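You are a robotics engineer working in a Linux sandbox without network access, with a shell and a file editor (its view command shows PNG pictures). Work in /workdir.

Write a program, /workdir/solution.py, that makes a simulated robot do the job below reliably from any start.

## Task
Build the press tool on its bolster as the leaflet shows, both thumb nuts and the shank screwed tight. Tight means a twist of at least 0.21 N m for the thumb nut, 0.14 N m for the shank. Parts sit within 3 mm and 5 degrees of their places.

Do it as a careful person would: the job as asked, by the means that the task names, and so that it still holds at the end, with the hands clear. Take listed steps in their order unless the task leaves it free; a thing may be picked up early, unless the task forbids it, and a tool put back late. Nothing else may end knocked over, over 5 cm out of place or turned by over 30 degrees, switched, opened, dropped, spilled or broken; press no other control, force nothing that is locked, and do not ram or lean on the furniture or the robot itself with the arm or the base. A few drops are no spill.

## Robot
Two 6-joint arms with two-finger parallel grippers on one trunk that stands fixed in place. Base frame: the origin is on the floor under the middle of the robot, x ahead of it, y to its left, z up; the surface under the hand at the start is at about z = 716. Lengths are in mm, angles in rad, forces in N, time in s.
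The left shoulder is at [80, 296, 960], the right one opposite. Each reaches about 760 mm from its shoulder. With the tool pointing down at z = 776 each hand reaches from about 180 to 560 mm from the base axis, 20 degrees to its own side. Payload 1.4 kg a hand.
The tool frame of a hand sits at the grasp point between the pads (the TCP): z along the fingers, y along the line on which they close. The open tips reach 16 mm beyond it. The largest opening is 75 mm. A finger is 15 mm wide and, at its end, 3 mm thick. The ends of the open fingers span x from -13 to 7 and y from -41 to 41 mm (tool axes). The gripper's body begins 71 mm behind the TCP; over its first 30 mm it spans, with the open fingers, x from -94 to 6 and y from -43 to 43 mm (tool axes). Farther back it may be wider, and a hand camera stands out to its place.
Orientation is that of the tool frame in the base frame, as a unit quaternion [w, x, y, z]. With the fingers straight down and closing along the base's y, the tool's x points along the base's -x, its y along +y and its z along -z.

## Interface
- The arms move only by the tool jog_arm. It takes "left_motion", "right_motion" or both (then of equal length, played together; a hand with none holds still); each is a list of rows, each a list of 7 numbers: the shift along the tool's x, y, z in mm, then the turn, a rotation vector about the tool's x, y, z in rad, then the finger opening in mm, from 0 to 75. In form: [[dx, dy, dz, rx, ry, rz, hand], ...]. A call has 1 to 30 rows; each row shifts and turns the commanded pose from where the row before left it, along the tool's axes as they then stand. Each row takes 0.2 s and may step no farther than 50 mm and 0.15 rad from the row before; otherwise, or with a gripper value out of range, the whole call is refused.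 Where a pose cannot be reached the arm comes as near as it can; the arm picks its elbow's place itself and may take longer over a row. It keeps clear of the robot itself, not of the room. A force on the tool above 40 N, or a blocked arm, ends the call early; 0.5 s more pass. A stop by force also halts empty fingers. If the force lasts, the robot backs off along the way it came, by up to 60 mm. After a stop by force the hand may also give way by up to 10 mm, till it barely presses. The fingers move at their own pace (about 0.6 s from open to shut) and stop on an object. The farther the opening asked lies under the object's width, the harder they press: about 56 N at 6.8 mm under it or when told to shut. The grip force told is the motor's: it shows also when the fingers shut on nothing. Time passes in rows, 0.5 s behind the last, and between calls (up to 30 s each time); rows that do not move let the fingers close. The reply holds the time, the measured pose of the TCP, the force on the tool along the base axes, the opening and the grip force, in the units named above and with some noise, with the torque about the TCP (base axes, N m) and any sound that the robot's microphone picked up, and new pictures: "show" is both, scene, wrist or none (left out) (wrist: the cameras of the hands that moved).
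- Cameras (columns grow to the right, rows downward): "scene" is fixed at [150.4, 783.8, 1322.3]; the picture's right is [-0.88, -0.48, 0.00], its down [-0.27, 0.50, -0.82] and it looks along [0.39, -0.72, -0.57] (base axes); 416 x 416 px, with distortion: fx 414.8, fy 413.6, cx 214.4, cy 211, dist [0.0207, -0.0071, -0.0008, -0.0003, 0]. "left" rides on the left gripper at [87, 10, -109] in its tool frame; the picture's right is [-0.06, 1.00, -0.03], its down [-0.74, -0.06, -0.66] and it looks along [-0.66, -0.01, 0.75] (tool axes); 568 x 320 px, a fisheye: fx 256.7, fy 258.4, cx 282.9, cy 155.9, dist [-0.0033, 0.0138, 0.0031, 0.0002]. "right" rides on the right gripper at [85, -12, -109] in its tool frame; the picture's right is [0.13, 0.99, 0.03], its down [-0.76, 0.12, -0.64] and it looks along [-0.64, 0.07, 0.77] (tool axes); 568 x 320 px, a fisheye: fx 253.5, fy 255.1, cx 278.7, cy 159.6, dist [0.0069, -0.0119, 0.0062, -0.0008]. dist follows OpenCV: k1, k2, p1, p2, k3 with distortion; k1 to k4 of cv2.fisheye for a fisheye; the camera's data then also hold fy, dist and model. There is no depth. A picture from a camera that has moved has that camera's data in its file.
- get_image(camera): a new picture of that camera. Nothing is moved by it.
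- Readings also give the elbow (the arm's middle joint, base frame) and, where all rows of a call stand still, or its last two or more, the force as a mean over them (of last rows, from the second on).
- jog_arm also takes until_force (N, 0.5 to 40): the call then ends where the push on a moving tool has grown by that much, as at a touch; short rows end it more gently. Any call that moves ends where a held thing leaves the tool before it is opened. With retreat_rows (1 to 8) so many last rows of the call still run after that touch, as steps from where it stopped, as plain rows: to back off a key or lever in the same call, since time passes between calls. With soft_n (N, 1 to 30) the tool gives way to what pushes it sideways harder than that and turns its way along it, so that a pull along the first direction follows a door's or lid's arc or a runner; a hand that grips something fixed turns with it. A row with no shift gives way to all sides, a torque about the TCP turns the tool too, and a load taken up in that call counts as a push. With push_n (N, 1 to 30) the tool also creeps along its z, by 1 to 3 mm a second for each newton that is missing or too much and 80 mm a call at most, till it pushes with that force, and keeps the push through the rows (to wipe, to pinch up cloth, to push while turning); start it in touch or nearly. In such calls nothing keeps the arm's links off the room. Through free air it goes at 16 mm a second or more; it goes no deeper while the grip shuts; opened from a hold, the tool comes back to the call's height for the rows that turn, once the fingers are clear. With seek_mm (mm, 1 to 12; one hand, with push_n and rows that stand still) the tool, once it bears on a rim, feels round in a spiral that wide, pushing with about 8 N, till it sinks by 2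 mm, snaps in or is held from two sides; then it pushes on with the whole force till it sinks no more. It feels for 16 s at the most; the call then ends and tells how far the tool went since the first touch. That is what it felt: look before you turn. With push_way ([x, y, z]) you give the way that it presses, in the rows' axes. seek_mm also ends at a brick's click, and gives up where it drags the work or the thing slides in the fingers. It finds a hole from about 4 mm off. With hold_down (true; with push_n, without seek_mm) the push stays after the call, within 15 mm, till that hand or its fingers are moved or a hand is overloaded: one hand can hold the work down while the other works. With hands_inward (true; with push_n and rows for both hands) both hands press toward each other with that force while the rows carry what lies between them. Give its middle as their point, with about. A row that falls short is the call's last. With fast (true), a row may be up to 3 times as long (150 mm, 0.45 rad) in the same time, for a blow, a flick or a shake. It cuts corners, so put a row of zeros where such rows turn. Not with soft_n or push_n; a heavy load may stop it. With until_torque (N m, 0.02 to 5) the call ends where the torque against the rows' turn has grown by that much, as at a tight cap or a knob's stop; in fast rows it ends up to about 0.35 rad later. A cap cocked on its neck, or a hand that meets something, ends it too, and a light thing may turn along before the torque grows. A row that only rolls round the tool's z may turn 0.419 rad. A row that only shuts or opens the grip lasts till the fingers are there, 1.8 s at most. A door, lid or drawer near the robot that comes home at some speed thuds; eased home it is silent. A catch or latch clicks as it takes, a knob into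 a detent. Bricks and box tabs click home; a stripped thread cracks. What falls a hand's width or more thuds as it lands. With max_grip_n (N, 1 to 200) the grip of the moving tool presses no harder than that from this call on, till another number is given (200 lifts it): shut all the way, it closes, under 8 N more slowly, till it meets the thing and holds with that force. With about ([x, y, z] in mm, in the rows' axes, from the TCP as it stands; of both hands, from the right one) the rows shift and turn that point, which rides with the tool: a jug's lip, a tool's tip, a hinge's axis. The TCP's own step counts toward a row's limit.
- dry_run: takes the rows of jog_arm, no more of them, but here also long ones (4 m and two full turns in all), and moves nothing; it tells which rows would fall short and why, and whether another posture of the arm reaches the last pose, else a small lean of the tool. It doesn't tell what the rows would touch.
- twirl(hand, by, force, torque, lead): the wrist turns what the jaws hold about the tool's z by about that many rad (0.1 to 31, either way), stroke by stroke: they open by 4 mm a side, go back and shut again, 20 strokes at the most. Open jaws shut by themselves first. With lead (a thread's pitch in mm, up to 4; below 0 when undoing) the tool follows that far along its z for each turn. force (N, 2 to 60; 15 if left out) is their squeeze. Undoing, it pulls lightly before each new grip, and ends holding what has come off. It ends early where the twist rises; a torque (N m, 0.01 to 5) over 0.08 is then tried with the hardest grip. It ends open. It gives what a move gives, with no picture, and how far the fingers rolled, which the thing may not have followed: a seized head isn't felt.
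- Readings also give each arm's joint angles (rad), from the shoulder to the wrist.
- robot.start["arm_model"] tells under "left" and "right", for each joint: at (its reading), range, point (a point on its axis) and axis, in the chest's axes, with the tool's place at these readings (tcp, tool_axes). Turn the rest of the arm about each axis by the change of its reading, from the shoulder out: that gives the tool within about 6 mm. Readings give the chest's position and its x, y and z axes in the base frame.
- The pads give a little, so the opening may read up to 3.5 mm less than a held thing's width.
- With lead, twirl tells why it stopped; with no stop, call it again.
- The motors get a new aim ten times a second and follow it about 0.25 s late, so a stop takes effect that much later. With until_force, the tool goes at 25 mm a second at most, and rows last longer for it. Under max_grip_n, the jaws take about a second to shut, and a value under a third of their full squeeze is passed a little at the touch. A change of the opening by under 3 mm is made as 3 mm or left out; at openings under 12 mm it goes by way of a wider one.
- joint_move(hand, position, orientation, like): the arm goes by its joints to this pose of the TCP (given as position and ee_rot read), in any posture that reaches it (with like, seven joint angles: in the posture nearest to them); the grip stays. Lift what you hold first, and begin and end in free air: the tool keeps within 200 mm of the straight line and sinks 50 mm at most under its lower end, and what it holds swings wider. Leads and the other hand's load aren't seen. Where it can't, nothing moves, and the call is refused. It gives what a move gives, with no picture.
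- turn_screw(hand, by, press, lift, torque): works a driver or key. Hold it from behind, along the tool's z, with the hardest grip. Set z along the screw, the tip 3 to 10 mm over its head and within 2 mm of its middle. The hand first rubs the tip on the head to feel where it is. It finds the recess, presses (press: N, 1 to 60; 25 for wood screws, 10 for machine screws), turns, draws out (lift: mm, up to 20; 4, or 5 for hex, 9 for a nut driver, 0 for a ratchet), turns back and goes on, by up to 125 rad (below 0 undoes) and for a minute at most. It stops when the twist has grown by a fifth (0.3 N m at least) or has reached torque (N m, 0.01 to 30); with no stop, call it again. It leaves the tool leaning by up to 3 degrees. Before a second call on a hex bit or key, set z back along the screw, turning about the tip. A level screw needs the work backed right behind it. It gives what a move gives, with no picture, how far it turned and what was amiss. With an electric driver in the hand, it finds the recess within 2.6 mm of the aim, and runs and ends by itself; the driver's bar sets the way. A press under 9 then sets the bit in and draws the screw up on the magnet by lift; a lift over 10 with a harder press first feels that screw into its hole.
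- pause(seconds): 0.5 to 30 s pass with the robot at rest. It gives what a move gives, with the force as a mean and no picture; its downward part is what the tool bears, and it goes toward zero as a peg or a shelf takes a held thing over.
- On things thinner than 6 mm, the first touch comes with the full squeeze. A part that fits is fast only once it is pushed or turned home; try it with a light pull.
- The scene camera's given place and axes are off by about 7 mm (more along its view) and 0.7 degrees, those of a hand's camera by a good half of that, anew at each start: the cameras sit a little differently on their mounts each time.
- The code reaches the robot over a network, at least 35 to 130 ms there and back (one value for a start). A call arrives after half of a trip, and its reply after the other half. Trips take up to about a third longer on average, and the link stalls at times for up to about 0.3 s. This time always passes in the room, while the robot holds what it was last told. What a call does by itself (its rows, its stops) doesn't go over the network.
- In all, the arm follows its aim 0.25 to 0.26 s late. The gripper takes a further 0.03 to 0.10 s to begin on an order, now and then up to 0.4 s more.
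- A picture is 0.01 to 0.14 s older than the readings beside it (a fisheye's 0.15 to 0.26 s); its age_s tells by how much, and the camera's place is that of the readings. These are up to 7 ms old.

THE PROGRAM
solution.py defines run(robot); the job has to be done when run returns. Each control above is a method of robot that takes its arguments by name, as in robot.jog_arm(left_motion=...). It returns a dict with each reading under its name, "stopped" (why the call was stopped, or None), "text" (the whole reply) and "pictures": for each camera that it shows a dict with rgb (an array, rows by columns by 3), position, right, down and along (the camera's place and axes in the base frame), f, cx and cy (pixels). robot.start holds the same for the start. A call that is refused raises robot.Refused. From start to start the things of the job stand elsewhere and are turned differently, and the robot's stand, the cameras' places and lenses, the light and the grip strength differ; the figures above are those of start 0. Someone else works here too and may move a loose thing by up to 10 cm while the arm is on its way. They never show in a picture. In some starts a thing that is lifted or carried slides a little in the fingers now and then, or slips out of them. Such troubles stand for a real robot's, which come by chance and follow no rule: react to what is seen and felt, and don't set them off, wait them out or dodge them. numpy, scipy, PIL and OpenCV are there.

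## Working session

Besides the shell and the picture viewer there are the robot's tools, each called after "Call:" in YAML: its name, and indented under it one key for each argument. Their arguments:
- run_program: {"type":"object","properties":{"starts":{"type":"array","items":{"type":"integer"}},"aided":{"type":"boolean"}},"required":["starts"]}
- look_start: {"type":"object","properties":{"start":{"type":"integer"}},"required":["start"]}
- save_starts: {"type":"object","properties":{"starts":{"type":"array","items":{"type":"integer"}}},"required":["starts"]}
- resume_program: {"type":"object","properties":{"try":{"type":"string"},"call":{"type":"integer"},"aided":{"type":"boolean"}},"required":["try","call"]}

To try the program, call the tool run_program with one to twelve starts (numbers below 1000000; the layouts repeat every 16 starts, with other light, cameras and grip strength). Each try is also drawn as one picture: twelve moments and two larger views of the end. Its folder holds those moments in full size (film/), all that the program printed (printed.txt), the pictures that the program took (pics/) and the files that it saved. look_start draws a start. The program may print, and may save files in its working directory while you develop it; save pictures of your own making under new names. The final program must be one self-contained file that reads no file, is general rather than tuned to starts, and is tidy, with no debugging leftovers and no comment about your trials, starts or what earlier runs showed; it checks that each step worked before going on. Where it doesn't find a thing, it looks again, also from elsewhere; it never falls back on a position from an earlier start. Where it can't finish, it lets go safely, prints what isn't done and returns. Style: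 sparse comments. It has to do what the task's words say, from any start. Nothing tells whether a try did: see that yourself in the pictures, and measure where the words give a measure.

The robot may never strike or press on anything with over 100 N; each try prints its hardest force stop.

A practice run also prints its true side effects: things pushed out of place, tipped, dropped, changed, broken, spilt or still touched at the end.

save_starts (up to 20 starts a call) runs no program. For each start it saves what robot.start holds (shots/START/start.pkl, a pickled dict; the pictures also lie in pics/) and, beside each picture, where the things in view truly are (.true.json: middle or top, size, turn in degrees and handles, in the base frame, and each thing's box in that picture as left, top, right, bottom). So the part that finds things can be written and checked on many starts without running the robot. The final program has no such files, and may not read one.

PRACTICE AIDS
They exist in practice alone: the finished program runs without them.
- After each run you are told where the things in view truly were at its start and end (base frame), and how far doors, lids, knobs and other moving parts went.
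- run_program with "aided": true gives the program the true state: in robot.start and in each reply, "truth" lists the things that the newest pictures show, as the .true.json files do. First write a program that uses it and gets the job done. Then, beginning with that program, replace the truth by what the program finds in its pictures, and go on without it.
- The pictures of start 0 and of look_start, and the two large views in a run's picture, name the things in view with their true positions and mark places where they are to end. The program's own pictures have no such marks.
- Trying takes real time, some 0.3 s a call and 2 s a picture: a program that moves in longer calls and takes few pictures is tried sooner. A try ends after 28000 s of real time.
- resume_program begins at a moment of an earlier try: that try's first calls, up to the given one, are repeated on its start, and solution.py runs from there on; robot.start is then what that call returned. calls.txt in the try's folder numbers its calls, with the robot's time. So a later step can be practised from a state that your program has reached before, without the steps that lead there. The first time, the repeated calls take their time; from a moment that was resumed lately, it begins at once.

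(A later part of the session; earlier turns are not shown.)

```bash
cd /workdir && cat src/e_parts.py src/h_plan.py
```

```text
# ---------------------------------------------------------------- the parts

def row(*items):
    """(x, diameter, bottom, top) items, mirrored along a plate's middle line."""
    return [(side * x, 0, *rest) for x, *rest in items for side in ((1, -1) if x else (1,))]


# Sizes hold for a set of size 1. The first block or round is the piece that has the colour.
Kind = namedtuple("Kind", "count colour blocks rounds bores bevel", defaults=[0.0])
DOWEL_X, PILLAR_X, PUNCH_X = 38, 68, 19
RACK_SLOTS = [("dowel", -78), ("dowel", -26), ("pillar", 26), ("pillar", 78)]
RACK_ROW, RACK_FLOOR = 28, 4
KINDS = {
    "bolster": Kind(1, "grey", [(184, 90, 0, 22)], [], row((PILLAR_X, 16.4, 4, 22), (DOWEL_X, 10.4, 4, 22))),
    "punch plate": Kind(1, "blue", [(176, 48, 0, 14)], row((DOWEL_X, 7.8, 14, 48)),
                        row((PILLAR_X, 23.6, 0, 14), (PUNCH_X, 8.2, 0, 14), (0, 12.2, 0, 14)), 0.8),
    "die plate": Kind(1, "grey", [(104, 48, 0, 14)], [],
                      row((DOWEL_X, 10.6, 0, 14), (PUNCH_X, 8.5, 0, 14), (0, 12.5, 0, 14))),
    "stripper plate": Kind(1, "red", [(104, 48, 0, 10)], [],
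                           row((DOWEL_X, 10.6, 0, 10), (PUNCH_X, 9.5, 0, 10), (0, 13.5, 0, 10))),
    "head plate": Kind(1, "black", [(100, 48, 0, 12)], [], row((DOWEL_X, 8.9, 0, 12), (0, 10.1, 0, 12))),
    "spring": Kind(2, "green", [], row((0, 27, 0, 44)), row((0, 18.8, 0, 43)), 1.5),
    "bush": Kind(2, "gold", [], row((0, 22.6, 5.5, 19.5), (0, 17.5, 19.5, 24), (0, 30.2, 0, 5.5)), row((0, 16.2, 0, 24)), 0.7),
    "spacer": Kind(2, "gold", [], row((0, 22, 0, 10)), row((0, 10.6, 0, 10)), 0.8),
    "thumb nut": Kind(2, "grey", [], row((0, 27.5, 4.8, 15.6), (0, 18.5, 0, 4.8)), row((0, 8.9, 0, 15.6)), 0.8),
    "thin punch": Kind(2, "black", [], row((0, 13.8, 38, 48), (0, 7.8, 0, 38)), []),
    "thick punch": Kind(1, "black", [], row((0, 17.8, 38, 48), (0, 11.8, 0, 38)), []),
    "shank": Kind(1, "grey", [], row((0, 24, 10, 54.2), (0, 24.5, 26, 30.3), (0, 9.5, 0, 10)), [], 0.7),
    "dowel": Kind(2, "grey", [], row((0, 9.8, 0, 58)), [], 1.0),
    "pillar": Kind(2, "grey", [], row((0, 15.8, 0, 100)), [], 1.0),
    "rack": Kind(1, "wood", [(204, 100, 0, 24)], [],
                 [(x, side * RACK_ROW, bore, RACK_FLOOR, 24)
                  for side, bores in ((1, (12, 10, 14, 10)), (-1, (12, 12, 18, 18)))
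                  for (_, x), bore in zip(RACK_SLOTS, bores)]),
}


class Shape:
    """A part's form, standing on z = 0, made of blocks (length, width, bottom, top) and
    of rounds and bores (x, y, diameter, bottom, top)."""

    def __init__(self, kind, size):
        self.blocks = np.reshape(kind.blocks, (-1, 4)) * size
        self.rounds = np.reshape(kind.rounds, (-1, 5)) * size
        self.bores = np.reshape(kind.bores, (-1, 5)) * size
        self.solids, lines, skin = [], [], []
        for length, width, *levels in self.blocks:
            ends = corners((-length / 2, length / 2), (-width / 2, width / 2), levels)
            self.solids.append(Solid(ends))
            lines += [segment(a, b, 4) for a, b in itertools.combinations(ends, 2) if (a != b).sum() == 1]
            skin.append(corners(*(np.linspace(-a / 2, a / 2, int(a / 5)) for a in (length, width)), levels[1:]))
        for x, y, diameter, *levels in self.rounds:
            rim = spokes(16) * diameter / 2 + [x, y, 0]
            self.solids.append(Solid(np.vstack([rim + z * Z for z in levels])))
            skin += [rim + z * Z for z in np.linspace(*levels, int(np.ptp(levels) / 7 + 2))]
        circles = [(x, y, diameter, z) for x, y, diameter, *levels in self.bores for z in levels]
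        bevel, inset = kind.bevel, 0.5 if len(self.bores) == 1 else 1.0
        for x, y, diameter, bottom, top in self.rounds:
            circles += [(x, y, diameter - bevel, bottom + bevel / 2),
                        (x, y, diameter - 2 * inset * bevel, top - (1 - inset) * bevel)]
        for x, y, diameter, z in circles:
            out = spokes(int(8 + diameter))
            lines.append((out * diameter / 2 + [x, y, z], cross(Z, out)))
        self.points, self.tangents = (np.vstack(column) for column in zip(*lines))
        self.skin = np.vstack(skin + [self.points] * len(self.blocks))
        self.height = self.points[:, 2].max()
        self.round = not len(self.blocks)
        self.width = self.rounds[0, 2] if self.round else self.blocks[0, 1]
        self.volume = (sum(length * width * (top - bottom) for length, width, bottom, top in self.blocks)
                       + sum(sign * np.pi / 4 * diameter ** 2 * (top - bottom)
                             for sign, items in ((1, self.rounds), (-1, self.bores)) for *_, diameter, bottom, top in items))

    def outline(self, eye):
        """Points on the edges that show from eye, and their directions."""
        lines = [(self.points, self.tangents)]
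        for x, y, diameter, bottom, top in self.rounds:
            to_eye = eye[:2] - [x, y]
            for sign in (1, -1):
                side = spokes(1, heading(to_eye) + sign * np.arccos(min(1, diameter / 2 / norm(to_eye))))[0]
                lines.append(segment(*(side * diameter / 2 + [x, y, z] for z in (bottom, top)), 3.5))
        points, tangents = (np.vstack(column) for column in zip(*lines))
        shown = ~np.any([solid.hides(eye, points + 0.8 * unit(eye - points), -0.05) for solid in self.solids], 0)
        return points[shown], tangents[shown]

    @cached_property
    def rests(self):
        """The poses in which it can lie on the bench: upright, on its side and upside down."""
        hull = Solid(np.vstack([solid.points for solid in self.solids]))
        sides = hull.planes[abs(hull.planes[:, 2]) < 0.5]
        side = sides[np.argmax(sides[:, :3] @ hull.centre + sides[:, 3]), :3]
        down = np.array([norm(side[:2]), 0, side[2]]) if self.round else side
        turns = np.eye(3), rot(unit(cross(down, -Z)) * np.arccos(-down[2])), rot(np.pi * X)
        return [frame([*-(R @ hull.centre)[:2], -(hull.points @ R[2]).min()], R) for R in turns]


class Part:
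    def __init__(self, name, shape, T):
        self.name, self.shape, self.colour = name, shape, KINDS[name].colour
        self.cue = "gleam" if self.colour == "gold" else self.colour
        self.put(T)

    def put(self, T):
        self.T = T
        self.solids = [solid.at(T) for solid in self.shape.solids]
        self.skin = carry(T, self.shape.skin)
        self.centre = carry(T, self.shape.height / 2 * Z)

    def at(self, T):
        return Part(self.name, self.shape, T)

    def distance(self, points):
        return np.min([solid.distance(points) for solid in self.solids], 0)

    def gap_to(self, other):
        if norm(self.centre - other.centre) > 240:
            return np.inf
        return min(self.distance(other.skin).min(), other.distance(self.skin).min())

    def outline(self, view, others):
        points, tangents = self.shape.outline(carry(inv(self.T), view.eye))
        points, tangents = carry(self.T, points), tangents @ self.T[:3, :3].T
        seen = view.sees(points + 0.8 * unit(view.eye - points), [s for p in others if p is not self for s in p.solids])
        return points[seen], tangents[seen]

    def rims(self, view, others):
        """The outline without the edges that run along the part's axis."""
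        points, tangents = self.outline(view, others)
        across = abs(tangents @ self.T[:3, 2]) < 0.9
        return points[across], tangents[across]

    def tint(self, view, others):
        """The share of its coloured piece that shows in that colour."""
        solid = self.solids[0]
        points = self.skin[abs(solid.distance(self.skin)) < 0.5] * 0.92 + 0.08 * solid.centre
        seen = view.sees(points + 2.5 * unit(view.eye - points), [s for p in others if p is not self for s in p.solids])
        return view.shows(self.colour, view.pixels(points[seen])[None]).mean() if seen.sum() > 3 else 0.0

    def coloured(self, points):
        """Which of the points, seen from above, are on its coloured top; and that top's height."""
        level = self.solids[0].points[:, 2].max() - 1.5
        local = carry(inv(self.T), points * [1, 1, 0] + level * Z)
        on_top = self.shape.solids[0].distance(local) < 0
        for x, y, diameter, *_ in self.shape.bores:
            on_top &= norm(local[..., :2] - [x, y]) > diameter / 2
        return on_top, level


def move_all(parts, motion):
    for part in parts:
        part.put(motion @ part.T)


def joint_outline(parts, view, others):
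    return [np.vstack(column) for column in zip(*(part.outline(view, {*parts, *others}) for part in parts))]


def best_shift(parts, views, others, radius, step=2.0):
    """The level shift within radius at which parts agree best with the pictures, and how well."""
    steps = np.arange(-int(radius / step), int(radius / step) + 1) * step
    shifts, total, count = corners(steps, steps, [0]), np.zeros(len(steps) ** 2), 10
    for view in views:
        points, tangents = joint_outline(parts, view, others)
        total, count = total + view.agreement(points, tangents, shifts), count + len(points)
    best = np.argmax(total - 0.7 * norm(shifts))
    return total[best] / count, shifts[best]


def fit_pose(parts, views, others, spread, axes=None, reaches=(3, 2, 1.5, 1.5)):
    """Moves parts as one onto the pictures' edges; spread is for shifts, turns (along axes) and size.

    Returns the correction, its covariance and the share of the outline that fits.
    """
    axes = frame(parts[0].T[:3, 3]) if axes is None else axes
    poses = [part.T for part in parts]

    def motion(x):
        return axes @ frame(x[:3], rot(x[3:6])) @ inv(axes)

    def outlines(x):
        for part, T in zip(parts, poses):
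            part.put(motion(x) @ T)
        for view in views:
            points, tangents = joint_outline(parts, view, others)
            local = carry(inv(motion(x) @ axes), points)
            model = partial(lambda local, y: carry(motion(y) @ axes, local * (1 + y[6])), local)
            yield view, model(x), tangents, model

    x, covariance, share = fit_outlines(outlines, np.maximum(np.append(spread, 0)[:7], 1e-5), reaches)
    for part, T in zip(parts, poses):
        part.put(motion(x) @ T)
    return x, covariance, share


# ---------------------------------------------------------------- planning

PAD = np.array([-1.5, 0, TIP - 7])
TRUNK = Solid(corners((-200, 125), (-380, 380), (-100, 400)))
PITCHES = np.radians(np.arange(-174, 181, 6))
GRASP_AXES = np.array([[tool_axes(turn, pitch) for turn in np.arange(24) * np.pi / 12] for pitch in PITCHES])
FLIP = rot(np.pi * Y)


def clearance(bench, arm, T, gap, part=None, pose=None):
    """How far the hand at T stays from the parts, the leaflet and the trunk.

    The fingers may go down to the bench and onto the given part, which is taken to be at pose.
    """
    near = [p.skin for p in bench.parts if p is not part and norm(p.centre - T[:3, 3]) < 330]
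    points = carry(inv(T), np.vstack(near + [-1e3 * Z]))
    own = points[:0] if part is None else carry(inv(T) @ pose, part.shape.skin)
    room = np.inf
    for k, solid in enumerate(arm.hand(gap) + arm.camera):
        spare = 0 if k in (0, 3) else 3
        close = points if k in (0, 1, 3, 4) else np.vstack([points, own])
        close = close[norm(close - solid.centre) < solid.radius + 30]
        outer = carry(T, solid.points)
        room = min(room, solid.distance(close).min(initial=30) - spare, outer[:, 2].min() - spare if spare else 30,
                   bench.leaflet.distance(outer).min() - 3, TRUNK.distance(outer).min())
    return room


def apart(arm, q, other_q):
    """How far the two arms are from each other at these joint angles."""
    return (norm(arm.balls(q)[:, None] - arm.partner.balls(other_q)) - BALL_RADII - BALL_RADII[:, None]).min()


def raised(arm, q, height):
    """Joint angles with the tool lifted to a height, and drawn in if it has to be."""
    T = arm.true_pose(q)
    inward = unit((arm.base - T[:3, 3]) * [1, 1, 0])
    for back in range(0, 150, 5):
        up = q + arm.postures(nudged(T, max(0, height - T[2, 3]) * Z + back * inward)) - arm.postures(T)
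        if up[2] > min(q[2], 0.6) - 0.01:
            break
    return up.clip(arm.limits[0] + 0.04, arm.limits[1] - 0.04)


def route(bench, arm, goal):
    """The lowest free way to the goal's joint angles: up, across and down."""
    levels = arm.pose[2, 3], arm.true_pose(goal)[2, 3]
    best = -np.inf, None
    for level in max(levels) + np.array([0, 20, 40, 60, 85, 110, 150, 190]):
        ends, room = (raised(arm, arm.q, level), raised(arm, goal, level)), np.inf
        for q in np.linspace(*ends, int(abs((ends[1] - ends[0]) * [30, 20, 20, 12, 12, 8]).max()) + 2):
            T = arm.true_pose(q)
            room = min(room, carry(T, TIP * Z)[2], apart(arm, q, arm.partner.q) - 10,
                       clearance(bench, arm, T, max(arm.gap, arm.opening), arm.held, T @ arm.grasp))
            if arm.held:
                held = arm.held.at(T @ arm.grasp)
                room = min(room, held.skin[:, 2].min(), bench.leaflet.distance(held.skin).min(),
                           *(held.gap_to(p) for p in bench.parts if p is not arm.held))
            if room < best[0]:
                break
        else:
            best = room, level
        if room > 16:
            break
    note("  route", best[1] - max(levels), best[0])
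    if best[0] < 3:
        raise Trouble("there is no free way")
    up, down = ([raised(arm, q, z) for z in np.linspace(low, best[1], int((best[1] - low) / 25 + 1.9))]
                for q, low in zip((arm.q, goal), levels))
    return up[1:] + up[1:][-1:] + down[1:][-1:] + down[::-1]


def lookout(bench, arm, part, work):
    """A tool pose from which an arm sees, from the side, the part that the other holds; work lists that one's postures."""
    worker, hand, foot = arm.partner, arm.partner.pose, part.T[:3, 3]
    solids = [s.at(hand) for s in worker.hand(worker.gap) + worker.camera]
    solids += [s for p in bench.parts if p is not part and norm(p.centre - foot) < 300 for s in p.solids]
    marks = np.vstack([part.skin[part.shape.skin[:, 2] < 15] - down * Z for down in (0, 12)])
    costs, poses = [], []
    for turn, slope in itertools.product(np.linspace(-1.2, 1.2, 17), (0.35, 0.5, 0.7)):
        bearing = heading(foot - arm.base) + turn
        way = rot(bearing * Z) @ rot(slope * Y) @ X
        hidden = np.any([solid.hides(foot - 220 * way, marks) for solid in solids], 0).mean()
        for distance, aside, tilt in itertools.product((175, 200, 230, 270, 330), (-0.7, -0.5, 0.5, 0.7), (0.8, 1.05)):
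            R = tool_axes(bearing + aside, tilt - slope)
            poses.append(frame(foot - distance * way - R @ arm.mount[:3, 3], R))
            costs.append(distance / 100 + 4 * hidden - 2.5 * min(abs(way @ hand[:3, 1]), 0.75) + abs(aside) + 0.3 * abs(turn))
    postures = arm.postures(np.array(poses))
    for k in np.argsort(costs):
        if (arm.leeway(postures[k]) > 0.12 and min(apart(arm, postures[k], q) for q in work) > 35
                and poses[k][2, 3] > 45 and clearance(bench, arm, poses[k], 0) > 20
                and min(apart(arm, q, worker.q) for q in np.linspace(arm.q, postures[k], 8)) > 30):
            note("  lookout", costs[k], min(costs), poses[k][:3, 3], (poses[k] @ arm.mount)[:3, 3] - foot)
            return poses[k]


class Seat:
    """A pose for a part, on the bench or on a body of other parts.

    mouths are the heights above it at which the part has to find an opening;
    from the height slack it slides home by itself; force is the most that it is pushed with;
    stir tells that it has to shove loose plates into line on its way.
    """

    def __init__(self, pose, body=(), mouths=(), slack=0.0, force=4.0, stir=False, cost=0.0):
        self.pose, self.body, self.mouths, self.slack = pose, body, mouths, slack
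        self.force, self.stir, self.cost = force, stir, cost

    @property
    def T(self):
        return self.body[0].T @ self.pose if self.body else self.pose


def grasps(shape, T):
    """Tool poses for a part at T, by the hand's pitch against the part and its turn about the part's axis."""
    bottom, top = shape.rounds[0, 3:] if shape.round else shape.blocks[0, 2:]
    axes = GRASP_AXES if shape.round and abs(T[2, 2]) > 0.8 else GRASP_AXES[:, ::12]
    tips = np.einsum("ptij,kj->ptki", axes, np.array(FINGER[0][:4]) - PAD)
    end = np.where(np.cos(PITCHES) > -0.01, 1, -1)[:, None]
    depth = np.minimum(min(0.42 * (top - bottom), 30), top - bottom - 1.5 + (end[..., None] * tips[..., 2]).min(-1))
    spots = carry(T, (np.where(end > 0, top, bottom) - end * depth)[..., None] * Z)
    spots[..., 2] = np.maximum(spots[..., 2], 1.3 - (tips @ T[2, :3]).min(-1))
    poses = np.tile(np.eye(4), (*axes.shape[:2], 1, 1))
    poses[..., :3, :3] = T[:3, :3] @ axes
    poses[..., :3, 3] = spots - poses[..., :3, :3] @ PAD
    return poses


class Station:
    """What it costs each arm to hold a part at a seat, for each pitch of the hand against the part."""

    def __init__(self, bench, arms, part, seat):
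        self.bench, self.arms, self.part, self.seat = bench, arms, part, seat
        self.poses = grasps(part.shape, seat.T)
        tilt = np.arccos(-self.poses[..., 2, 2].clip(-1, 1))
        costs = []
        for arm in arms:
            q = arm.postures(self.poses)
            lifted = arm.postures(frame(max(28, 14 + max(seat.mouths, default=0)) * Z) @ self.poses)
            leeway = np.minimum(arm.leeway(q), arm.leeway(lifted))
            eyes = (self.poses @ arm.mount)[..., :3, 3]
            mouth = carry(seat.T, (max(seat.mouths, default=0) + 2) * Z)
            blind = np.any([solid.hides(mouth, eyes) for p in seat.body for solid in p.solids], 0)
            cost = (0.5 * tilt + (1 + 2 * bool(seat.mouths)) * tilt ** 2 + 1.5 * blind + 3 * (0.3 - leeway).clip(0) + 1.5 * (1.25 - q[..., 2]).clip(0)
                    + 0.05 * abs(q[..., 5]) + 0.5 * (-self.poses[..., 2, 0]).clip(None, 0) ** 2)
            low = (self.poses[..., 2, :3] @ np.vstack([s.points for s in arm.housing + arm.camera]).T).min(-1)
            costs.append(np.where((leeway > 0.06) & (low + self.poses[..., 2, 3] > 4), cost + seat.cost, np.inf))
        self.by_turn = np.array(costs)
        self.costs = self.by_turn.min(-1)
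        self.checked = {}

    def check(self, k, pitch):
        """Settles the cost for one arm and pitch, with the room that the hand has."""
        best, choice = np.inf, None
        for turn in np.argsort(self.by_turn[k, pitch]):
            for spare, lift in itertools.product((16, 9), {0, self.seat.slack}):
                cost = self.by_turn[k, pitch, turn] + 0.3 * (spare < 16) + 0.6 * (lift > 0)
                if cost < best:
                    up, opening = frame(lift * Z), self.part.shape.width + spare
                    room = min(clearance(self.bench, self.arms[k], up @ self.poses[pitch, turn], gap, self.part,
                                         up @ self.seat.T) for gap in (opening, opening - spare))
                    cost += 0.12 * max(0, 8 - room) + 0.6 * max(0, 3 - room) if room > 1 else np.inf
                    if cost < best:
                        best, choice = cost, (inv(self.seat.T) @ self.poses[pitch, turn], opening, lift)
        self.costs[k, pitch], self.checked[k, pitch] = best, choice


Stop = namedtuple("Stop", "arm seat tool opening lift")


def cheapest_way(stations, sources, limit):
    """The first two stops on the best way from one of the first stations to the last, or None."""
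    while True:
        costs = np.array([station.costs.ravel() for station in stations])
        legs = costs[:, None] + costs + 2.0
        total, before, _ = dijkstra(legs.min(-1), indices=range(sources), min_only=True, return_predecessors=True)
        if total[-1] > limit:
            return None
        way = [len(stations) - 1]
        while way[0] >= sources:
            way.insert(0, before[way[0]])
        uses = [(stations[n], divmod(legs[a, b].argmin(), len(PITCHES))) for a, b in zip(way, way[1:]) for n in (a, b)]
        if all(use in station.checked for station, use in uses):
            note("  way", total[-1], [(s.seat.T[:3, 3].round(), u[0], round(np.degrees(PITCHES[u[1]])), round(s.costs[u], 2)) for s, u in uses])
            return [Stop(station.arms[use[0]], station.seat, *station.checked[use]) for station, use in uses[:2]]
        for station, use in uses:
            if use not in station.checked:
                station.check(*use)


def relays(bench, part):
    """Seats where a part can wait for another grip: free patches of bench, and its hole in the rack."""
    taken = (bench.margin < 45) | (bench.leaflet.distance(CELLS) < 40) | (CELLS[..., 0] < 190)
    for solid in (solid for other in bench.parts if other is not part for solid in other.solids):
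        hull = cv2.convexHull(((solid.points - CELLS[0, 0]) / CELL)[:, [1, 0]].round().astype(np.int32))
        taken = cv2.fillConvexPoly(taken.astype(np.uint8), hull, 1) > 0
    free = (ndimage.distance_transform_edt(~taken) * CELL).clip(0, 45)
    shape, seats = part.shape, []
    for rest in shape.rests[:1 + (shape.round and part.T[2, 2] < 0.8)]:
        on_end = shape.round and rest[2, 2] > 0.8
        wobbly = on_end and shape.height > 3 * shape.rounds[:, 2].min()
        for yaw in np.arange(0, 0.1 if on_end else np.pi * (1 + shape.round), np.pi / 6):
            T = frame(R=rot(yaw * Z)) @ rest
            footprint = np.zeros((71, 71), np.uint8)
            footprint[tuple((carry(T, shape.skin)[:, :2] / CELL + 35).round().astype(int).T)] = 1
            room = cv2.erode(free.astype(np.float32), footprint)
            for y in (-260, -110, 0, 110, 260):
                cell = np.unravel_index(np.argmax(room - 0.15 * norm(CELLS - [330, y, 0]) - 99 * (room < 14)), room.shape)
                if room[cell] >= 14:
                    seats.append(Seat(frame(CELLS[cell]) @ T, cost=0.5 * wobbly + 0.01 * (45 - room[cell])))
    for rack in bench.named("rack") * shape.round:
        for x, y, diameter, floor, top in rack.shape.bores:
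            *_, width, _, length = shape.rounds[-1]
            depth = min(length, top - floor)
            seat = Seat(frame([x, y, top - depth]), [rack], [depth])
            if 1 < diameter - width < 3 and all(norm((p.centre - seat.T[:3, 3])[:2]) > 15 for p in bench.parts):
                seats.append(seat)
    return seats


def plan(bench, arms, part, goal):
    """Where to take the part, and where to put it next, on its way to the goal."""
    station = partial(Station, bench, arms, part)
    poses = [part.T]
    if len(part.solids) == 1 and part.T[2, 2] < 0.8:
        poses.append(part.T @ frame(part.shape.height * Z, FLIP))
    sources = [station(Seat(T)) for T in poses]
    for k, arm in enumerate(arms):
        if arm.held is part:
            use = k, abs(wrap(PITCHES - np.arctan2(-arm.grasp[0, 2], -arm.grasp[2, 2]))).argmin()
            sources = sources[:1]
            sources[0].costs[:] = np.inf
            sources[0].costs[use], sources[0].checked[use] = 0.0, (None, 0, 0)
    last = station(goal)
    stops = (cheapest_way(sources + [last], len(sources), 6.0)
             or cheapest_way(sources + [station(seat) for seat in relays(bench, part)] + [last], len(sources), 40.0))
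    if not stops:
        raise Trouble(f"no hand can bring the {part.name} to its place")
    return stops
```

```bash
cd /workdir && cat src/g_arm.py src/i_hand.py
```

```text
# ---------------------------------------------------------------- moving an arm

ROW_SHIFT, ROW_TURN = 45.0, 0.142
APPROACH = np.array([1, 1, 1, -1, 1, 1])  # the way in which each joint comes to rest
IDLE = APPROACH * [0.6, 0.2, 0, 0.3, 0.5, 0.5]  # share of the friction that keeps the gears on one flank
RUN_UP = 0.013
SCATTER = np.array([1.2, 2.5, 4.5, 2.2, 1.5, 2.0]) * 1e-3

# A joint's lead by: friction, friction under weight, weight, load, and local errors forward and back.
LEAD_MEAN = np.array([[5, 8.5, 7.5, 13, 12.5, 13], [1.7] * 6, [0, -0.6, -0.5, -3, -3, 0], [1] * 6, [0] * 6, [0] * 6]).T
LEAD_SPREAD = np.array([[2.5] * 6, [0.3] * 6, [0.3, 0.3, 0.4, 3, 3, 1], [0.3] * 6,
                        [1, 3, 3, 2, 1.5, 1.5], [1, 6, 4, 2, 1.5, 1.5]]).T


def tool_axes(yaw, tilt=0.0, side=0.0):
    """Fingers down with the camera opposite yaw; tilt leans the fingertips toward yaw."""
    return rot(yaw * Z) @ rot(-tilt * Y) @ rot(side * X) @ np.diag([-1.0, 1, -1])


class Arm(ArmModel):
    """Drives an arm by its joints, commanding each ahead of its goal by its friction and load."""

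    def __init__(self, robot, side):
        super().__init__(side, robot.start)
        self.robot, self.sign = robot, 1 if side == "left" else -1
        self.command, self.synced = self.zero.copy(), True
        self.way = np.zeros(6)
        self.habit, self.habit_cov = LEAD_MEAN.copy(), LEAD_SPREAD[..., None] ** 2 * np.eye(6)
        self.held, self.grasp, self.load = None, np.eye(4), 0.0
        self.partner, self.parking = None, frame([200, 500 * self.sign, 230], tool_axes(0.9 * self.sign))
        self.read(robot.start)
        self.opening = min(self.gap, 75)

    def read(self, reply):
        q = np.array(reply[self.side + "_joint angles"])[JOINTS]
        told = frame(reply[self.side + "_position"] - BENCH_HEIGHT * Z, quat_matrix(reply[self.side + "_ee_rot"]))
        T, J, _ = self.chain(q)
        scale = np.array([10, 10, 10, 1e3, 1e3, 1e3])
        J = J * scale[:, None]
        self.q = q + solve(J.T @ J + 1e6 * np.eye(6), J.T @ (offset(T, told) * scale))
        self.gap = reply[self.side + "_finger_gap"]
        self.twist = -told[:3, 2] @ reply[self.side + "_torque"]

    @property
    def pose(self):
        return self.true_pose(self.q, self.command - self.q)

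    @property
    def parked(self):
        return norm(offset(self.pose, self.parking)[:3]) < 60

    def rates(self):
        """How the held part, or else the tool, moves with each joint."""
        T, J, _ = self.chain(self.q)
        return np.vstack([J[:3] + cross(J[3:].T, T[:3, :3] @ self.grasp[:3, 3]).T, J[3:]])

    def rows_to(self, command, pace):
        step = offset(self.chain(self.command)[0], self.chain(command)[0]) / pace
        for count in itertools.count(2 + int(max(norm(step[:3]) / ROW_SHIFT, norm(step[3:]) / ROW_TURN))):
            poses = [self.chain(q)[0] for q in np.linspace(self.command, command, count)]
            steps = np.array([[*D[:3, 3], *rotvec(D)] for D in (inv(a) @ b for a, b in zip(poses, poses[1:]))])
            if norm(steps[:, :3]).max() < 49 * pace and norm(steps[:, 3:]).max() < 0.148 * pace:
                self.command = command
                return steps.tolist()

    def send(self, commands, rest=0, wait=0, **options):
        low = np.maximum(self.limits[0] + 0.01, [-9, -9, STRAIGHT_ELBOW + 0.12, -9, -9, -9])
        pace, still = 2.2 if options.get("fast") else 1, [[0.0] * 6]
        steps = [step for command in commands for step in self.rows_to(command.clip(low, self.limits[1] - 0.01), pace)]
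        rows = [step + [float(self.opening)] for step in still * wait + steps + still * rest]
        for k in range(0, len(rows), 30):
            reply = self.robot.jog_arm(**{self.side + "_motion": rows[k:k + 30]}, **options)
            self.read(reply)
            if reply["stopped"] or "out of reach" in reply["text"]:
                self.command, self.synced = self.q.copy(), False
                raise Trouble(f"the {self.side} arm was stopped: {reply['stopped'] or 'out of reach'}")

    def sync(self):
        """Eases the joints by an absolute command, which ends any drift of the rows. Needs free air."""
        command = self.q + self.lead(self.q, IDLE)
        T = self.chain(command)[0]
        half = rotvec(T) / 2
        try:
            self.read(self.robot.joint_move(hand=self.side, position=(T[:3, 3] + BENCH_HEIGHT * Z).tolist(),
                                            orientation=[np.cos(norm(half)), *np.sin(norm(half)) * unit(half)],
                                            like=np.insert(command, 2, 0).tolist()))
            self.command, self.synced = command, True
        except self.robot.Refused as why:
            note("!! refused", why)
            self.ease()

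    def lead_terms(self, q, way):
        weight, load = self.weight(q), 1e3 * self.load * self.chain(q)[1][2] / STIFFNESS
        return 1e-3 * np.array([way, way * abs(weight), weight, load, (1 + way) / 2, (1 - way) / 2]).T

    def lead(self, q, way):
        """How far ahead to command joints that go this way (-1 to 1)."""
        return (self.habit * self.lead_terms(q, way)).sum(1)

    def learn(self, way, goal):
        """Kalman update of the leads from how far the joints came to rest from their goal."""
        terms = self.lead_terms(goal, way) * ((way != 0) | (abs(goal - self.q) > 2.5 * SCATTER))[:, None]
        spread = np.einsum("jab,jb->ja", self.habit_cov, terms)
        gain = spread / ((spread * terms).sum(1) + SCATTER ** 2)[:, None]
        self.habit += gain * (goal - self.q).clip(-5 * SCATTER, 5 * SCATTER)[:, None]
        self.habit_cov -= gain[:, :, None] * spread[:, None]
        self.habit_cov[:, 4:, 4:] += 0.03 * LEAD_SPREAD[:, 4:, None] ** 2 * np.eye(2)

    def follow(self, path, rest=0, **options):
        commands = []
        for a, b in zip([self.q, *path], path):
            self.way = np.clip(self.way + (b - a) / 0.002, -1, 1)
            commands.append(b + self.lead(b, self.way))
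        if norm(path[-1] - self.q) > 0.3:
            self.habit[:, 4:] = self.habit_cov[:, 4:] = self.habit_cov[:, :, 4:] = 0
            self.habit_cov[:, 4:, 4:] = LEAD_SPREAD[:, 4:, None] ** 2 * np.eye(2)
        self.send(commands, rest, **options)

    def line(self, A, B, step):
        """Joint angles along the straight way from pose A to pose B."""
        move = offset(A, B)
        shares = np.linspace(0, 1, int(max(norm(move[:3]), 150 * norm(move[3:])) / step) + 2)[1:]
        return [self.solve(nudged(A, t * move[:3], t * move[3:])) for t in shares]

    def ease(self):
        self.send([self.q + self.lead(self.q, IDLE)])

    def trim(self, need):
        """Turns some joints by small angles, each with a run-up so that it slides to its goal."""
        moving, goal = need != 0, self.q + need
        back = APPROACH * np.minimum(APPROACH * need - RUN_UP, 0) * moving
        start = self.q + back
        commands = [start + self.lead(start, np.where(back, -APPROACH, IDLE))] * 2 * int(back.any())
        if back[1]:
            self.send(commands[:1])
            self.learn(np.sign(back), start)
            commands, goal[1] = [], max(goal[1], self.q[1])
        lead = self.lead(goal, np.where(moving, APPROACH, IDLE))
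        commands += [0.3 * start + 0.7 * goal + lead] + [goal + lead] * 3
        self.way = np.where(moving, APPROACH, self.way)
        self.send(commands + [goal + self.lead(goal, IDLE)])
        self.learn(APPROACH * moving, goal)
        note("    trim", (need * 1e3).round(), "left", ((goal - self.q) * 1e3).round())

    def reach(self, T, within, above=0.0, tries=6, turn=0.015):
        """Brings the tool to T, judged at the held part's foot; with above, to where a dip ends at T."""
        for attempt in range(tries + 1):
            rates, weigh = self.rates(), np.diag(1 / np.array([*within, 0.018, 0.018, turn]))
            miss = offset(self.pose @ self.grasp, T @ self.grasp) + above * rates[:, 1] / rates[2, 1]
            if above:
                weigh[:2, 2] = -weigh[:2, :2] @ rates[:2, 1] / rates[2, 1]
            miss, rates = weigh @ miss, weigh @ rates
            note("    reach", attempt, miss[:3] * within, miss[3:], norm(miss))
            if norm(miss) < 1.25 or attempt == tries:
                return norm(miss)
            choices = []
            for joints in np.array(list(itertools.product((0, 1), repeat=6)))[1:]:
                need = solve((rates * joints).T @ (rates * joints) + 50 * np.eye(6), (rates * joints).T @ miss)
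                choices.append((norm(miss - rates @ need) ** 2 + ((rates * joints * SCATTER) ** 2).sum(), need * joints))
            self.trim(min(choices, key=lambda choice: choice[0])[1].clip(-0.12, 0.12))

    def dip(self, depth, force):
        """Lowers the tool by the shoulder alone, whose path friction cannot bend, and then presses."""
        rates, held = self.rates(), self.command.copy()
        shoulder = np.eye(6)[1]
        held[1] = (self.q + self.lead(self.q, APPROACH))[1]
        commands = [held - shoulder * d / rates[2, 1] for d in np.linspace(2, depth + 2, 2 + int(depth / 4))]
        self.send(commands + [commands[-1] - share * force * rates[2] / STIFFNESS for share in (0, 0.6, 1)])

    def grip(self, opening):
        self.opening = min(opening, 75)
        self.send([], 1, max_grip_n=200)

    def picture(self):
        return self.robot.get_image(camera=self.side)["pictures"][self.side]

    def shoot(self):
        other, T = self.partner, self.partner.pose
        other_hand = [solid.at(T) for solid in other.hand(other.gap) + other.camera if not other.parked]
        return Shot(self.picture(), self, self.q, self.command - self.q, self.gap, other_hand)


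# ---------------------------------------------------------------- handling a part

SLIPS = corners(np.arange(-8, 8.1), [0], np.arange(-7, 7.1))
AIMS = corners(*[np.arange(-4, 4.1, 0.2)] * 2, [0]).reshape(41, 41, 3)
WIGGLE = np.array([12, 20, 16, 22, 22, 18]) * 1e-3
STEEL = 77e-6  # N / mm^3


class Lost(Trouble):
    """A part is not where it was thought to be."""

    def __init__(self, part):
        super().__init__(f"the {part.name} is not where it was")
        self.part = part


class Hold:
    """A part in an arm's fingers. It may slide and pitch between the pads, so both cameras watch it."""

    def __init__(self, bench, arm, part, shot):
        self.bench, self.arm, self.part = bench, arm, part
        arm.held, arm.grasp, arm.load = part, inv(shot.tool) @ part.T, STEEL * part.shape.volume
        self.track([shot])

    def track(self, shots):
        part, others = self.part, [p for p in self.bench.parts if p is not self.part]
        tool, G = shots[0].tool, self.arm.grasp
        part.put(tool @ frame(G[:3, 3] * [1, 0, 1], tool_axes(0, np.arctan2(-G[0, 2], -G[2, 2])).T))
        pad, shifts = tool @ frame(PAD), SLIPS @ tool[:3, :3].T
        lever = norm(carry(inv(pad), part.skin)[:, ::2]).max()
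        pitches = np.arange(-int(0.4 * lever), int(0.4 * lever) + 1) / lever
        turns = [nudged(np.eye(4), turn=pitch * tool[:3, 1], about=pad[:3, 3]) for pitch in pitches]
        depth = 1.0 if shots[1:] else 0.01
        odds = -np.log1p(norm(SLIPS / [1, 1, depth ** 3]) ** 2) - 1.5 * np.log1p((pitches[:, None] / 0.02) ** 2)
        for shot, lines in zip(shots, (part.rims, part.outline)):
            points, tangents = lines(shot, others)
            plain = shot.without_edges([p.outline(shot, self.bench.parts) for p in others if p.gap_to(part) < 40])
            odds += [plain.agreement(carry(T, points), tangents @ T[:3, :3].T, shifts) for T in turns]
            odds -= len(points) * (0.015 * norm(SLIPS) + 0.008 * lever * abs(pitches)[:, None])
        i, j = np.unravel_index(odds.argmax(), odds.shape)
        part.put(frame(shifts[j]) @ turns[i] @ part.T)
        spread = [0.2 + 0.5 * depth, 0.3, 0.7 * depth, 0.004, (0.1 + 0.6 * depth) / lever, 0.008 * (not part.shape.round)]
        fit = fit_pose([part], shots, others, spread, pad, (2, 1.5, 1.2))
        self.arm.grasp = inv(tool) @ part.T
        note("  track", SLIPS[j, ::2], round(pitches[i] * 1e3), fit[0][:6] * [1, 1, 1, 1e3, 1e3, 1e3], fit[2])

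    def check(self):
        if self.arm.gap < self.part.shape.width - 3.5:
            raise Lost(self.part)

    def foot(self, seat):
        """Where the part is against its seat."""
        return (self.arm.pose @ self.arm.grasp)[:3, 3] - seat.T[:3, 3]

    def height(self, seat):
        """How far the part's highest end is above its seat."""
        ends = np.outer([-1, 1], np.max(self.part.shape.bores[:, 0], initial=0) * X)
        return carry(inv(seat.T) @ self.arm.pose @ self.arm.grasp, ends)[:, 2].max()

    def tool(self, seat, shift):
        return nudged(seat.T @ self.spin, shift) @ inv(self.arm.grasp)

    def sight(self, seat):
        self.check()
        shots = watch(self.bench, self.arm, seat.body)
        self.track(shots)
        note("  SIGHT", self.foot(seat), offset(seat.T @ self.spin, self.arm.pose @ self.arm.grasp)[3:] * 1e3)
        dump("sight", (shots, self.bench.parts, self.part, seat))

    def put(self, stop):
        arm, seat = self.arm, stop.seat
        foot, top = self.foot(seat), max(seat.mouths, default=0)
        engaged = norm(foot[:2]) < 3.5 and foot[2] < top - 1.5
        wanted = inv(seat.T) @ arm.pose if engaged else stop.tool
        across = (wanted @ arm.grasp)[:3, 1]
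        self.spin = frame(R=rot((heading(across) - np.pi / 2 if self.part.shape.round else np.pi * (across[1] < 0)) * Z))
        if not engaged:
            withdraw(arm, 30)
            travel(self.bench, arm, self.tool(seat, (top + 14) * Z))
            look(self.bench, arm)
        if seat.mouths:
            post = lookout(self.bench, arm.partner, self.part, [arm.q, arm.postures(self.tool(seat, 0 * Z))])
            if post is not None:
                arm.partner.opening = 0
                travel(self.bench, arm.partner, post)
                look(self.bench, arm.partner)
            self.insert(seat, stop.lift)
            self.part.put(nudged(seat.T, max(0, self.foot(seat)[2]) * (stop.lift == 0) * Z))
        else:
            arm.reach(self.tool(seat, 4 * Z), (3, 3, 2.5))
            self.lower(seat, 0, seat.force)
            self.part.put(nudged(seat.T, self.foot(seat) * [1, 1, 0]))
        release(arm, min(stop.opening, self.part.shape.width + 12))

    def insert(self, seat, goal):
        """Brings the part down to a height over its seat, backing off and starting afresh where it jams."""
        self.sight(seat)
        for force, back in [(6, 0), (12, 0), (18, 3), (18, 3), (18, max(seat.mouths) + 8)] * 3:
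            for mouth in seat.mouths:
                if self.height(seat) > mouth - 1.5:
                    self.enter(seat, mouth)
            height = self.lower(seat, goal, min(force, seat.force))
            if height > goal + 1.2:
                self.sight(seat)
            if self.height(seat) < goal + (1.2 if force < seat.force else 2.4):
                return
            if back:
                withdraw(self.arm, back if back < 8 else back - height)
        raise Trouble(f"the {self.part.name} jams")

    def enter(self, seat, mouth):
        """Pecks at the likeliest spot that is left until the part drops into the opening."""
        odds = (1 + norm(AIMS / 0.8) ** 2) ** -2
        for attempt in range(20):
            aim = AIMS.reshape(-1, 3)[blur(odds, 2.5).argmax()]
            self.arm.reach(self.tool(seat, aim + mouth * Z), (2, 2, 2), above=6, tries=4)
            self.sight(seat)
            self.arm.reach(self.tool(seat, aim + mouth * Z), (0.5, 0.5, 3.5), above=5.5, tries=4,
                           turn=0.03 if self.part.shape.round else 0.004)
            self.arm.dip(self.foot(seat)[2] - mouth, 2.5)
            foot = self.foot(seat) - mouth * Z
            self.sight(seat)
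            if -2 < self.height(seat) - mouth < -0.5:
                self.lower(seat, mouth - 4, 4)
                self.sight(seat)
            note("PECK", self.part.name, attempt, aim[:2], foot, self.foot(seat)[:2], self.height(seat) - mouth)
            if self.height(seat) < mouth - 2:
                return
            odds *= 1 - 0.6 * np.exp(-(norm(AIMS - foot * [1, 1, 0]) / 0.9) ** 2)
        raise Trouble(f"the {self.part.name} does not go in")

    def lower(self, seat, goal, most):
        """Guides the part down to a height over its seat, pressing and wiggling where it sticks."""
        arm, force = self.arm, 0.0
        height = self.foot(seat)[2]
        while height > goal:
            path = arm.line(self.tool(seat, height * Z), self.tool(seat, max(goal - 2, height - (8 if force else 20)) * Z), 2.5)
            way = np.tanh((path[-1] - arm.solve(self.tool(seat, height * Z))) / 0.003)
            path += path[-1:] * (1 if not force else 14 if seat.stir else 5)
            beats = np.arange(len(path))[::-1, None] * (force > 0)
            stir = np.sin(2.6 * (beats // 2) + [0, np.pi / 2, 0]) * [1, 1, 0] * (beats > 1) * (force / 2 + 2)
            push = (stir - force / 2 * Z if seat.stir else -force * Z) @ arm.rates()[:3] / STIFFNESS
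            push = push / max(1, abs(push).max() / 0.3) + WIGGLE * np.sin(beats * [1.6, 1.9, 1.4, 1.5, 1.3, 1.7])
            arm.send([q + arm.lead(q, way) + extra for q, extra in zip(path, push)])
            before, height = height, self.foot(seat)[2]
            note("  lower", force, self.foot(seat), offset(seat.T @ self.spin, arm.pose @ arm.grasp)[3:] * 1e3, felt(arm)[0])
            if before - height < (1.5 if force else 4):
                if force >= most or force and height < goal + 1.2:
                    break
                force = min(force + 6, most)
        return height


def look(bench, arm, slack=1.0):
    """A registered picture; it is taken again if the arm seems to have crept."""
    for _ in range(2):
        shot = arm.shoot()
        if arm.held:
            arm.held.put(shot.tool @ arm.grasp)
        if norm(bench.register(shot, slack).wobble / WOBBLE) < 8:
            break
        note("!! again", shot.wobble / WOBBLE)
        arm.send([], 3)
    if arm.held:
        arm.held.put(shot.tool @ arm.grasp)
    return shot


def watch(bench, arm, body):
    """Pictures of a body of parts, lined up with its first, from an arm and from the other unless that is parked."""
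    shots = [look(bench, viewer, 1.5) for viewer in [arm] + [arm.partner] * (not arm.partner.parked)]
    base, whole = body[0], bench.group(body[0])
    shares = [bench.align(shot, whole, 1.5 * WOBBLE) for shot in shots]
    if max(shares) < 0.45 and bench.settle(whole, shots, 16) < 0.4:
        raise Lost(whole[0])
    if base is not whole[0]:
        before = base.T
        fit = fit_pose([base], shots, bench.parts, [0.7, 0.7, 0.3, 0.002, 0.002, 0.008])
        move_all([p for p in whole if p.centre[2] > before[2, 3] - 1 and p is not base], base.T @ inv(before))
        note("  base", fit[0][:6] * [1, 1, 1, 1e3, 1e3, 1e3], fit[2])
    return [shot for shot in shots if bench.align(shot, [base], WOBBLE) > 0.45 or shot.arm is arm]


def height_left(bench, arm, part, seat):
    """Looks how far a part that was let go still stands above its seat."""
    expected = (part.T - seat.T)[2, 3]
    shots = watch(bench, arm, seat.body)
    plains = [shot.without_edges([p.outline(shot, bench.parts) for p in seat.body]) for shot in shots]
    heights = np.arange(-2, max(seat.mouths) + 1.5, 0.5)
    merits = -2.5 * np.log1p(((heights - expected) / 1.5) ** 2)
    for (k, height), view in itertools.product(enumerate(heights), plains):
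        part.put(nudged(seat.T, height * Z))
        merits[k] += view.agreement(*part.rims(view, bench.parts), np.zeros((1, 3)))[0]
        merits[k] += 15 * part.tint(view, bench.parts) * (part.colour not in ("grey", "gold"))
    height = heights[merits.argmax()]
    part.put(nudged(seat.T, height * Z))
    fit = fit_pose([part], shots, bench.parts, [0.5, 0.5, 0.5, 0.004, 0.004, 0.006], reaches=(2, 1.5, 1.2))
    note("SEEN", part.name, expected, height, max(merits), max(merits[abs(heights - height) > 2.5]), best_shift([part], plains, bench.parts, 0.5, 0.5)[0], offset(seat.T, part.T)[:3], fit[2])
    dump("seen", (shots, bench.parts, part, seat))
    return (part.T - seat.T)[2, 3]


def travel(bench, arm, T):
    if not arm.synced:
        arm.sync()
    arm.bias[:] = 0
    arm.follow(route(bench, arm, arm.solve(T)))
    arm.sync()


def park(bench, arm):
    if not arm.parked:
        travel(bench, arm, arm.parking)


def withdraw(arm, height):
    arm.follow([raised(arm, arm.q, arm.pose[2, 3] + z) for z in np.linspace(0, height, int(height / 7) + 2)[1:]], 1)


def release(arm, opening):
    part, arm.load = arm.held, 0.0
    arm.ease()
    arm.grip(opening)
    arm.held, arm.grasp = None, np.eye(4)
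    withdraw(arm, 14 + max(0, part.skin[:, 2].max() - carry(arm.pose, TIP * Z)[2]))


def confirm(bench, part, shot, radius):
    """Updates a part's place from a close picture, or raises Lost."""
    before = part.T
    share = bench.settle(bench.group(part), [shot], radius)
    evidence = bench.evidence(part, [shot])
    note("  confirm", offset(before, part.T)[[0, 1, 5]] * [1, 1, 1e3], share, evidence)
    dump("confirm", (shot, bench.parts, part))
    if evidence is not None and evidence < 0.08:
        raise Lost(part)


def pick(bench, part, stop):
    arm = stop.arm
    part.put(stop.seat.T)
    hover = (14 + max(0, part.solids[0].points[:, 2].max() - carry(part.T @ stop.tool, TIP * Z)[2])) * Z
    arm.opening = stop.opening
    travel(bench, arm, nudged(part.T @ stop.tool, hover))
    confirm(bench, part, look(bench, arm), 4)
    T = part.T @ stop.tool
    arm.reach(nudged(T, hover - 4 * Z), (2.5, 2.5, 5), tries=3, turn=0.03)
    arm.follow(arm.line(nudged(T, hover - 4 * Z), nudged(T, 5 * Z), 6))
    arm.reach(T, (1.4, 1.4, 1.0), turn=0.03)
    arm.grip(0)
    note("GRIP", part.name, arm.gap - part.shape.width, offset(T, arm.pose)[:3])
    if not -2.5 < arm.gap - part.shape.width < 1.2:
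        arm.grip(max(arm.gap + 8, stop.opening))
        withdraw(arm, hover[2])
        raise Lost(part)
    shot = look(bench, arm)
    hold = Hold(bench, arm, part, shot)
    dump("grip", (shot, bench.parts, part))
    return hold
```

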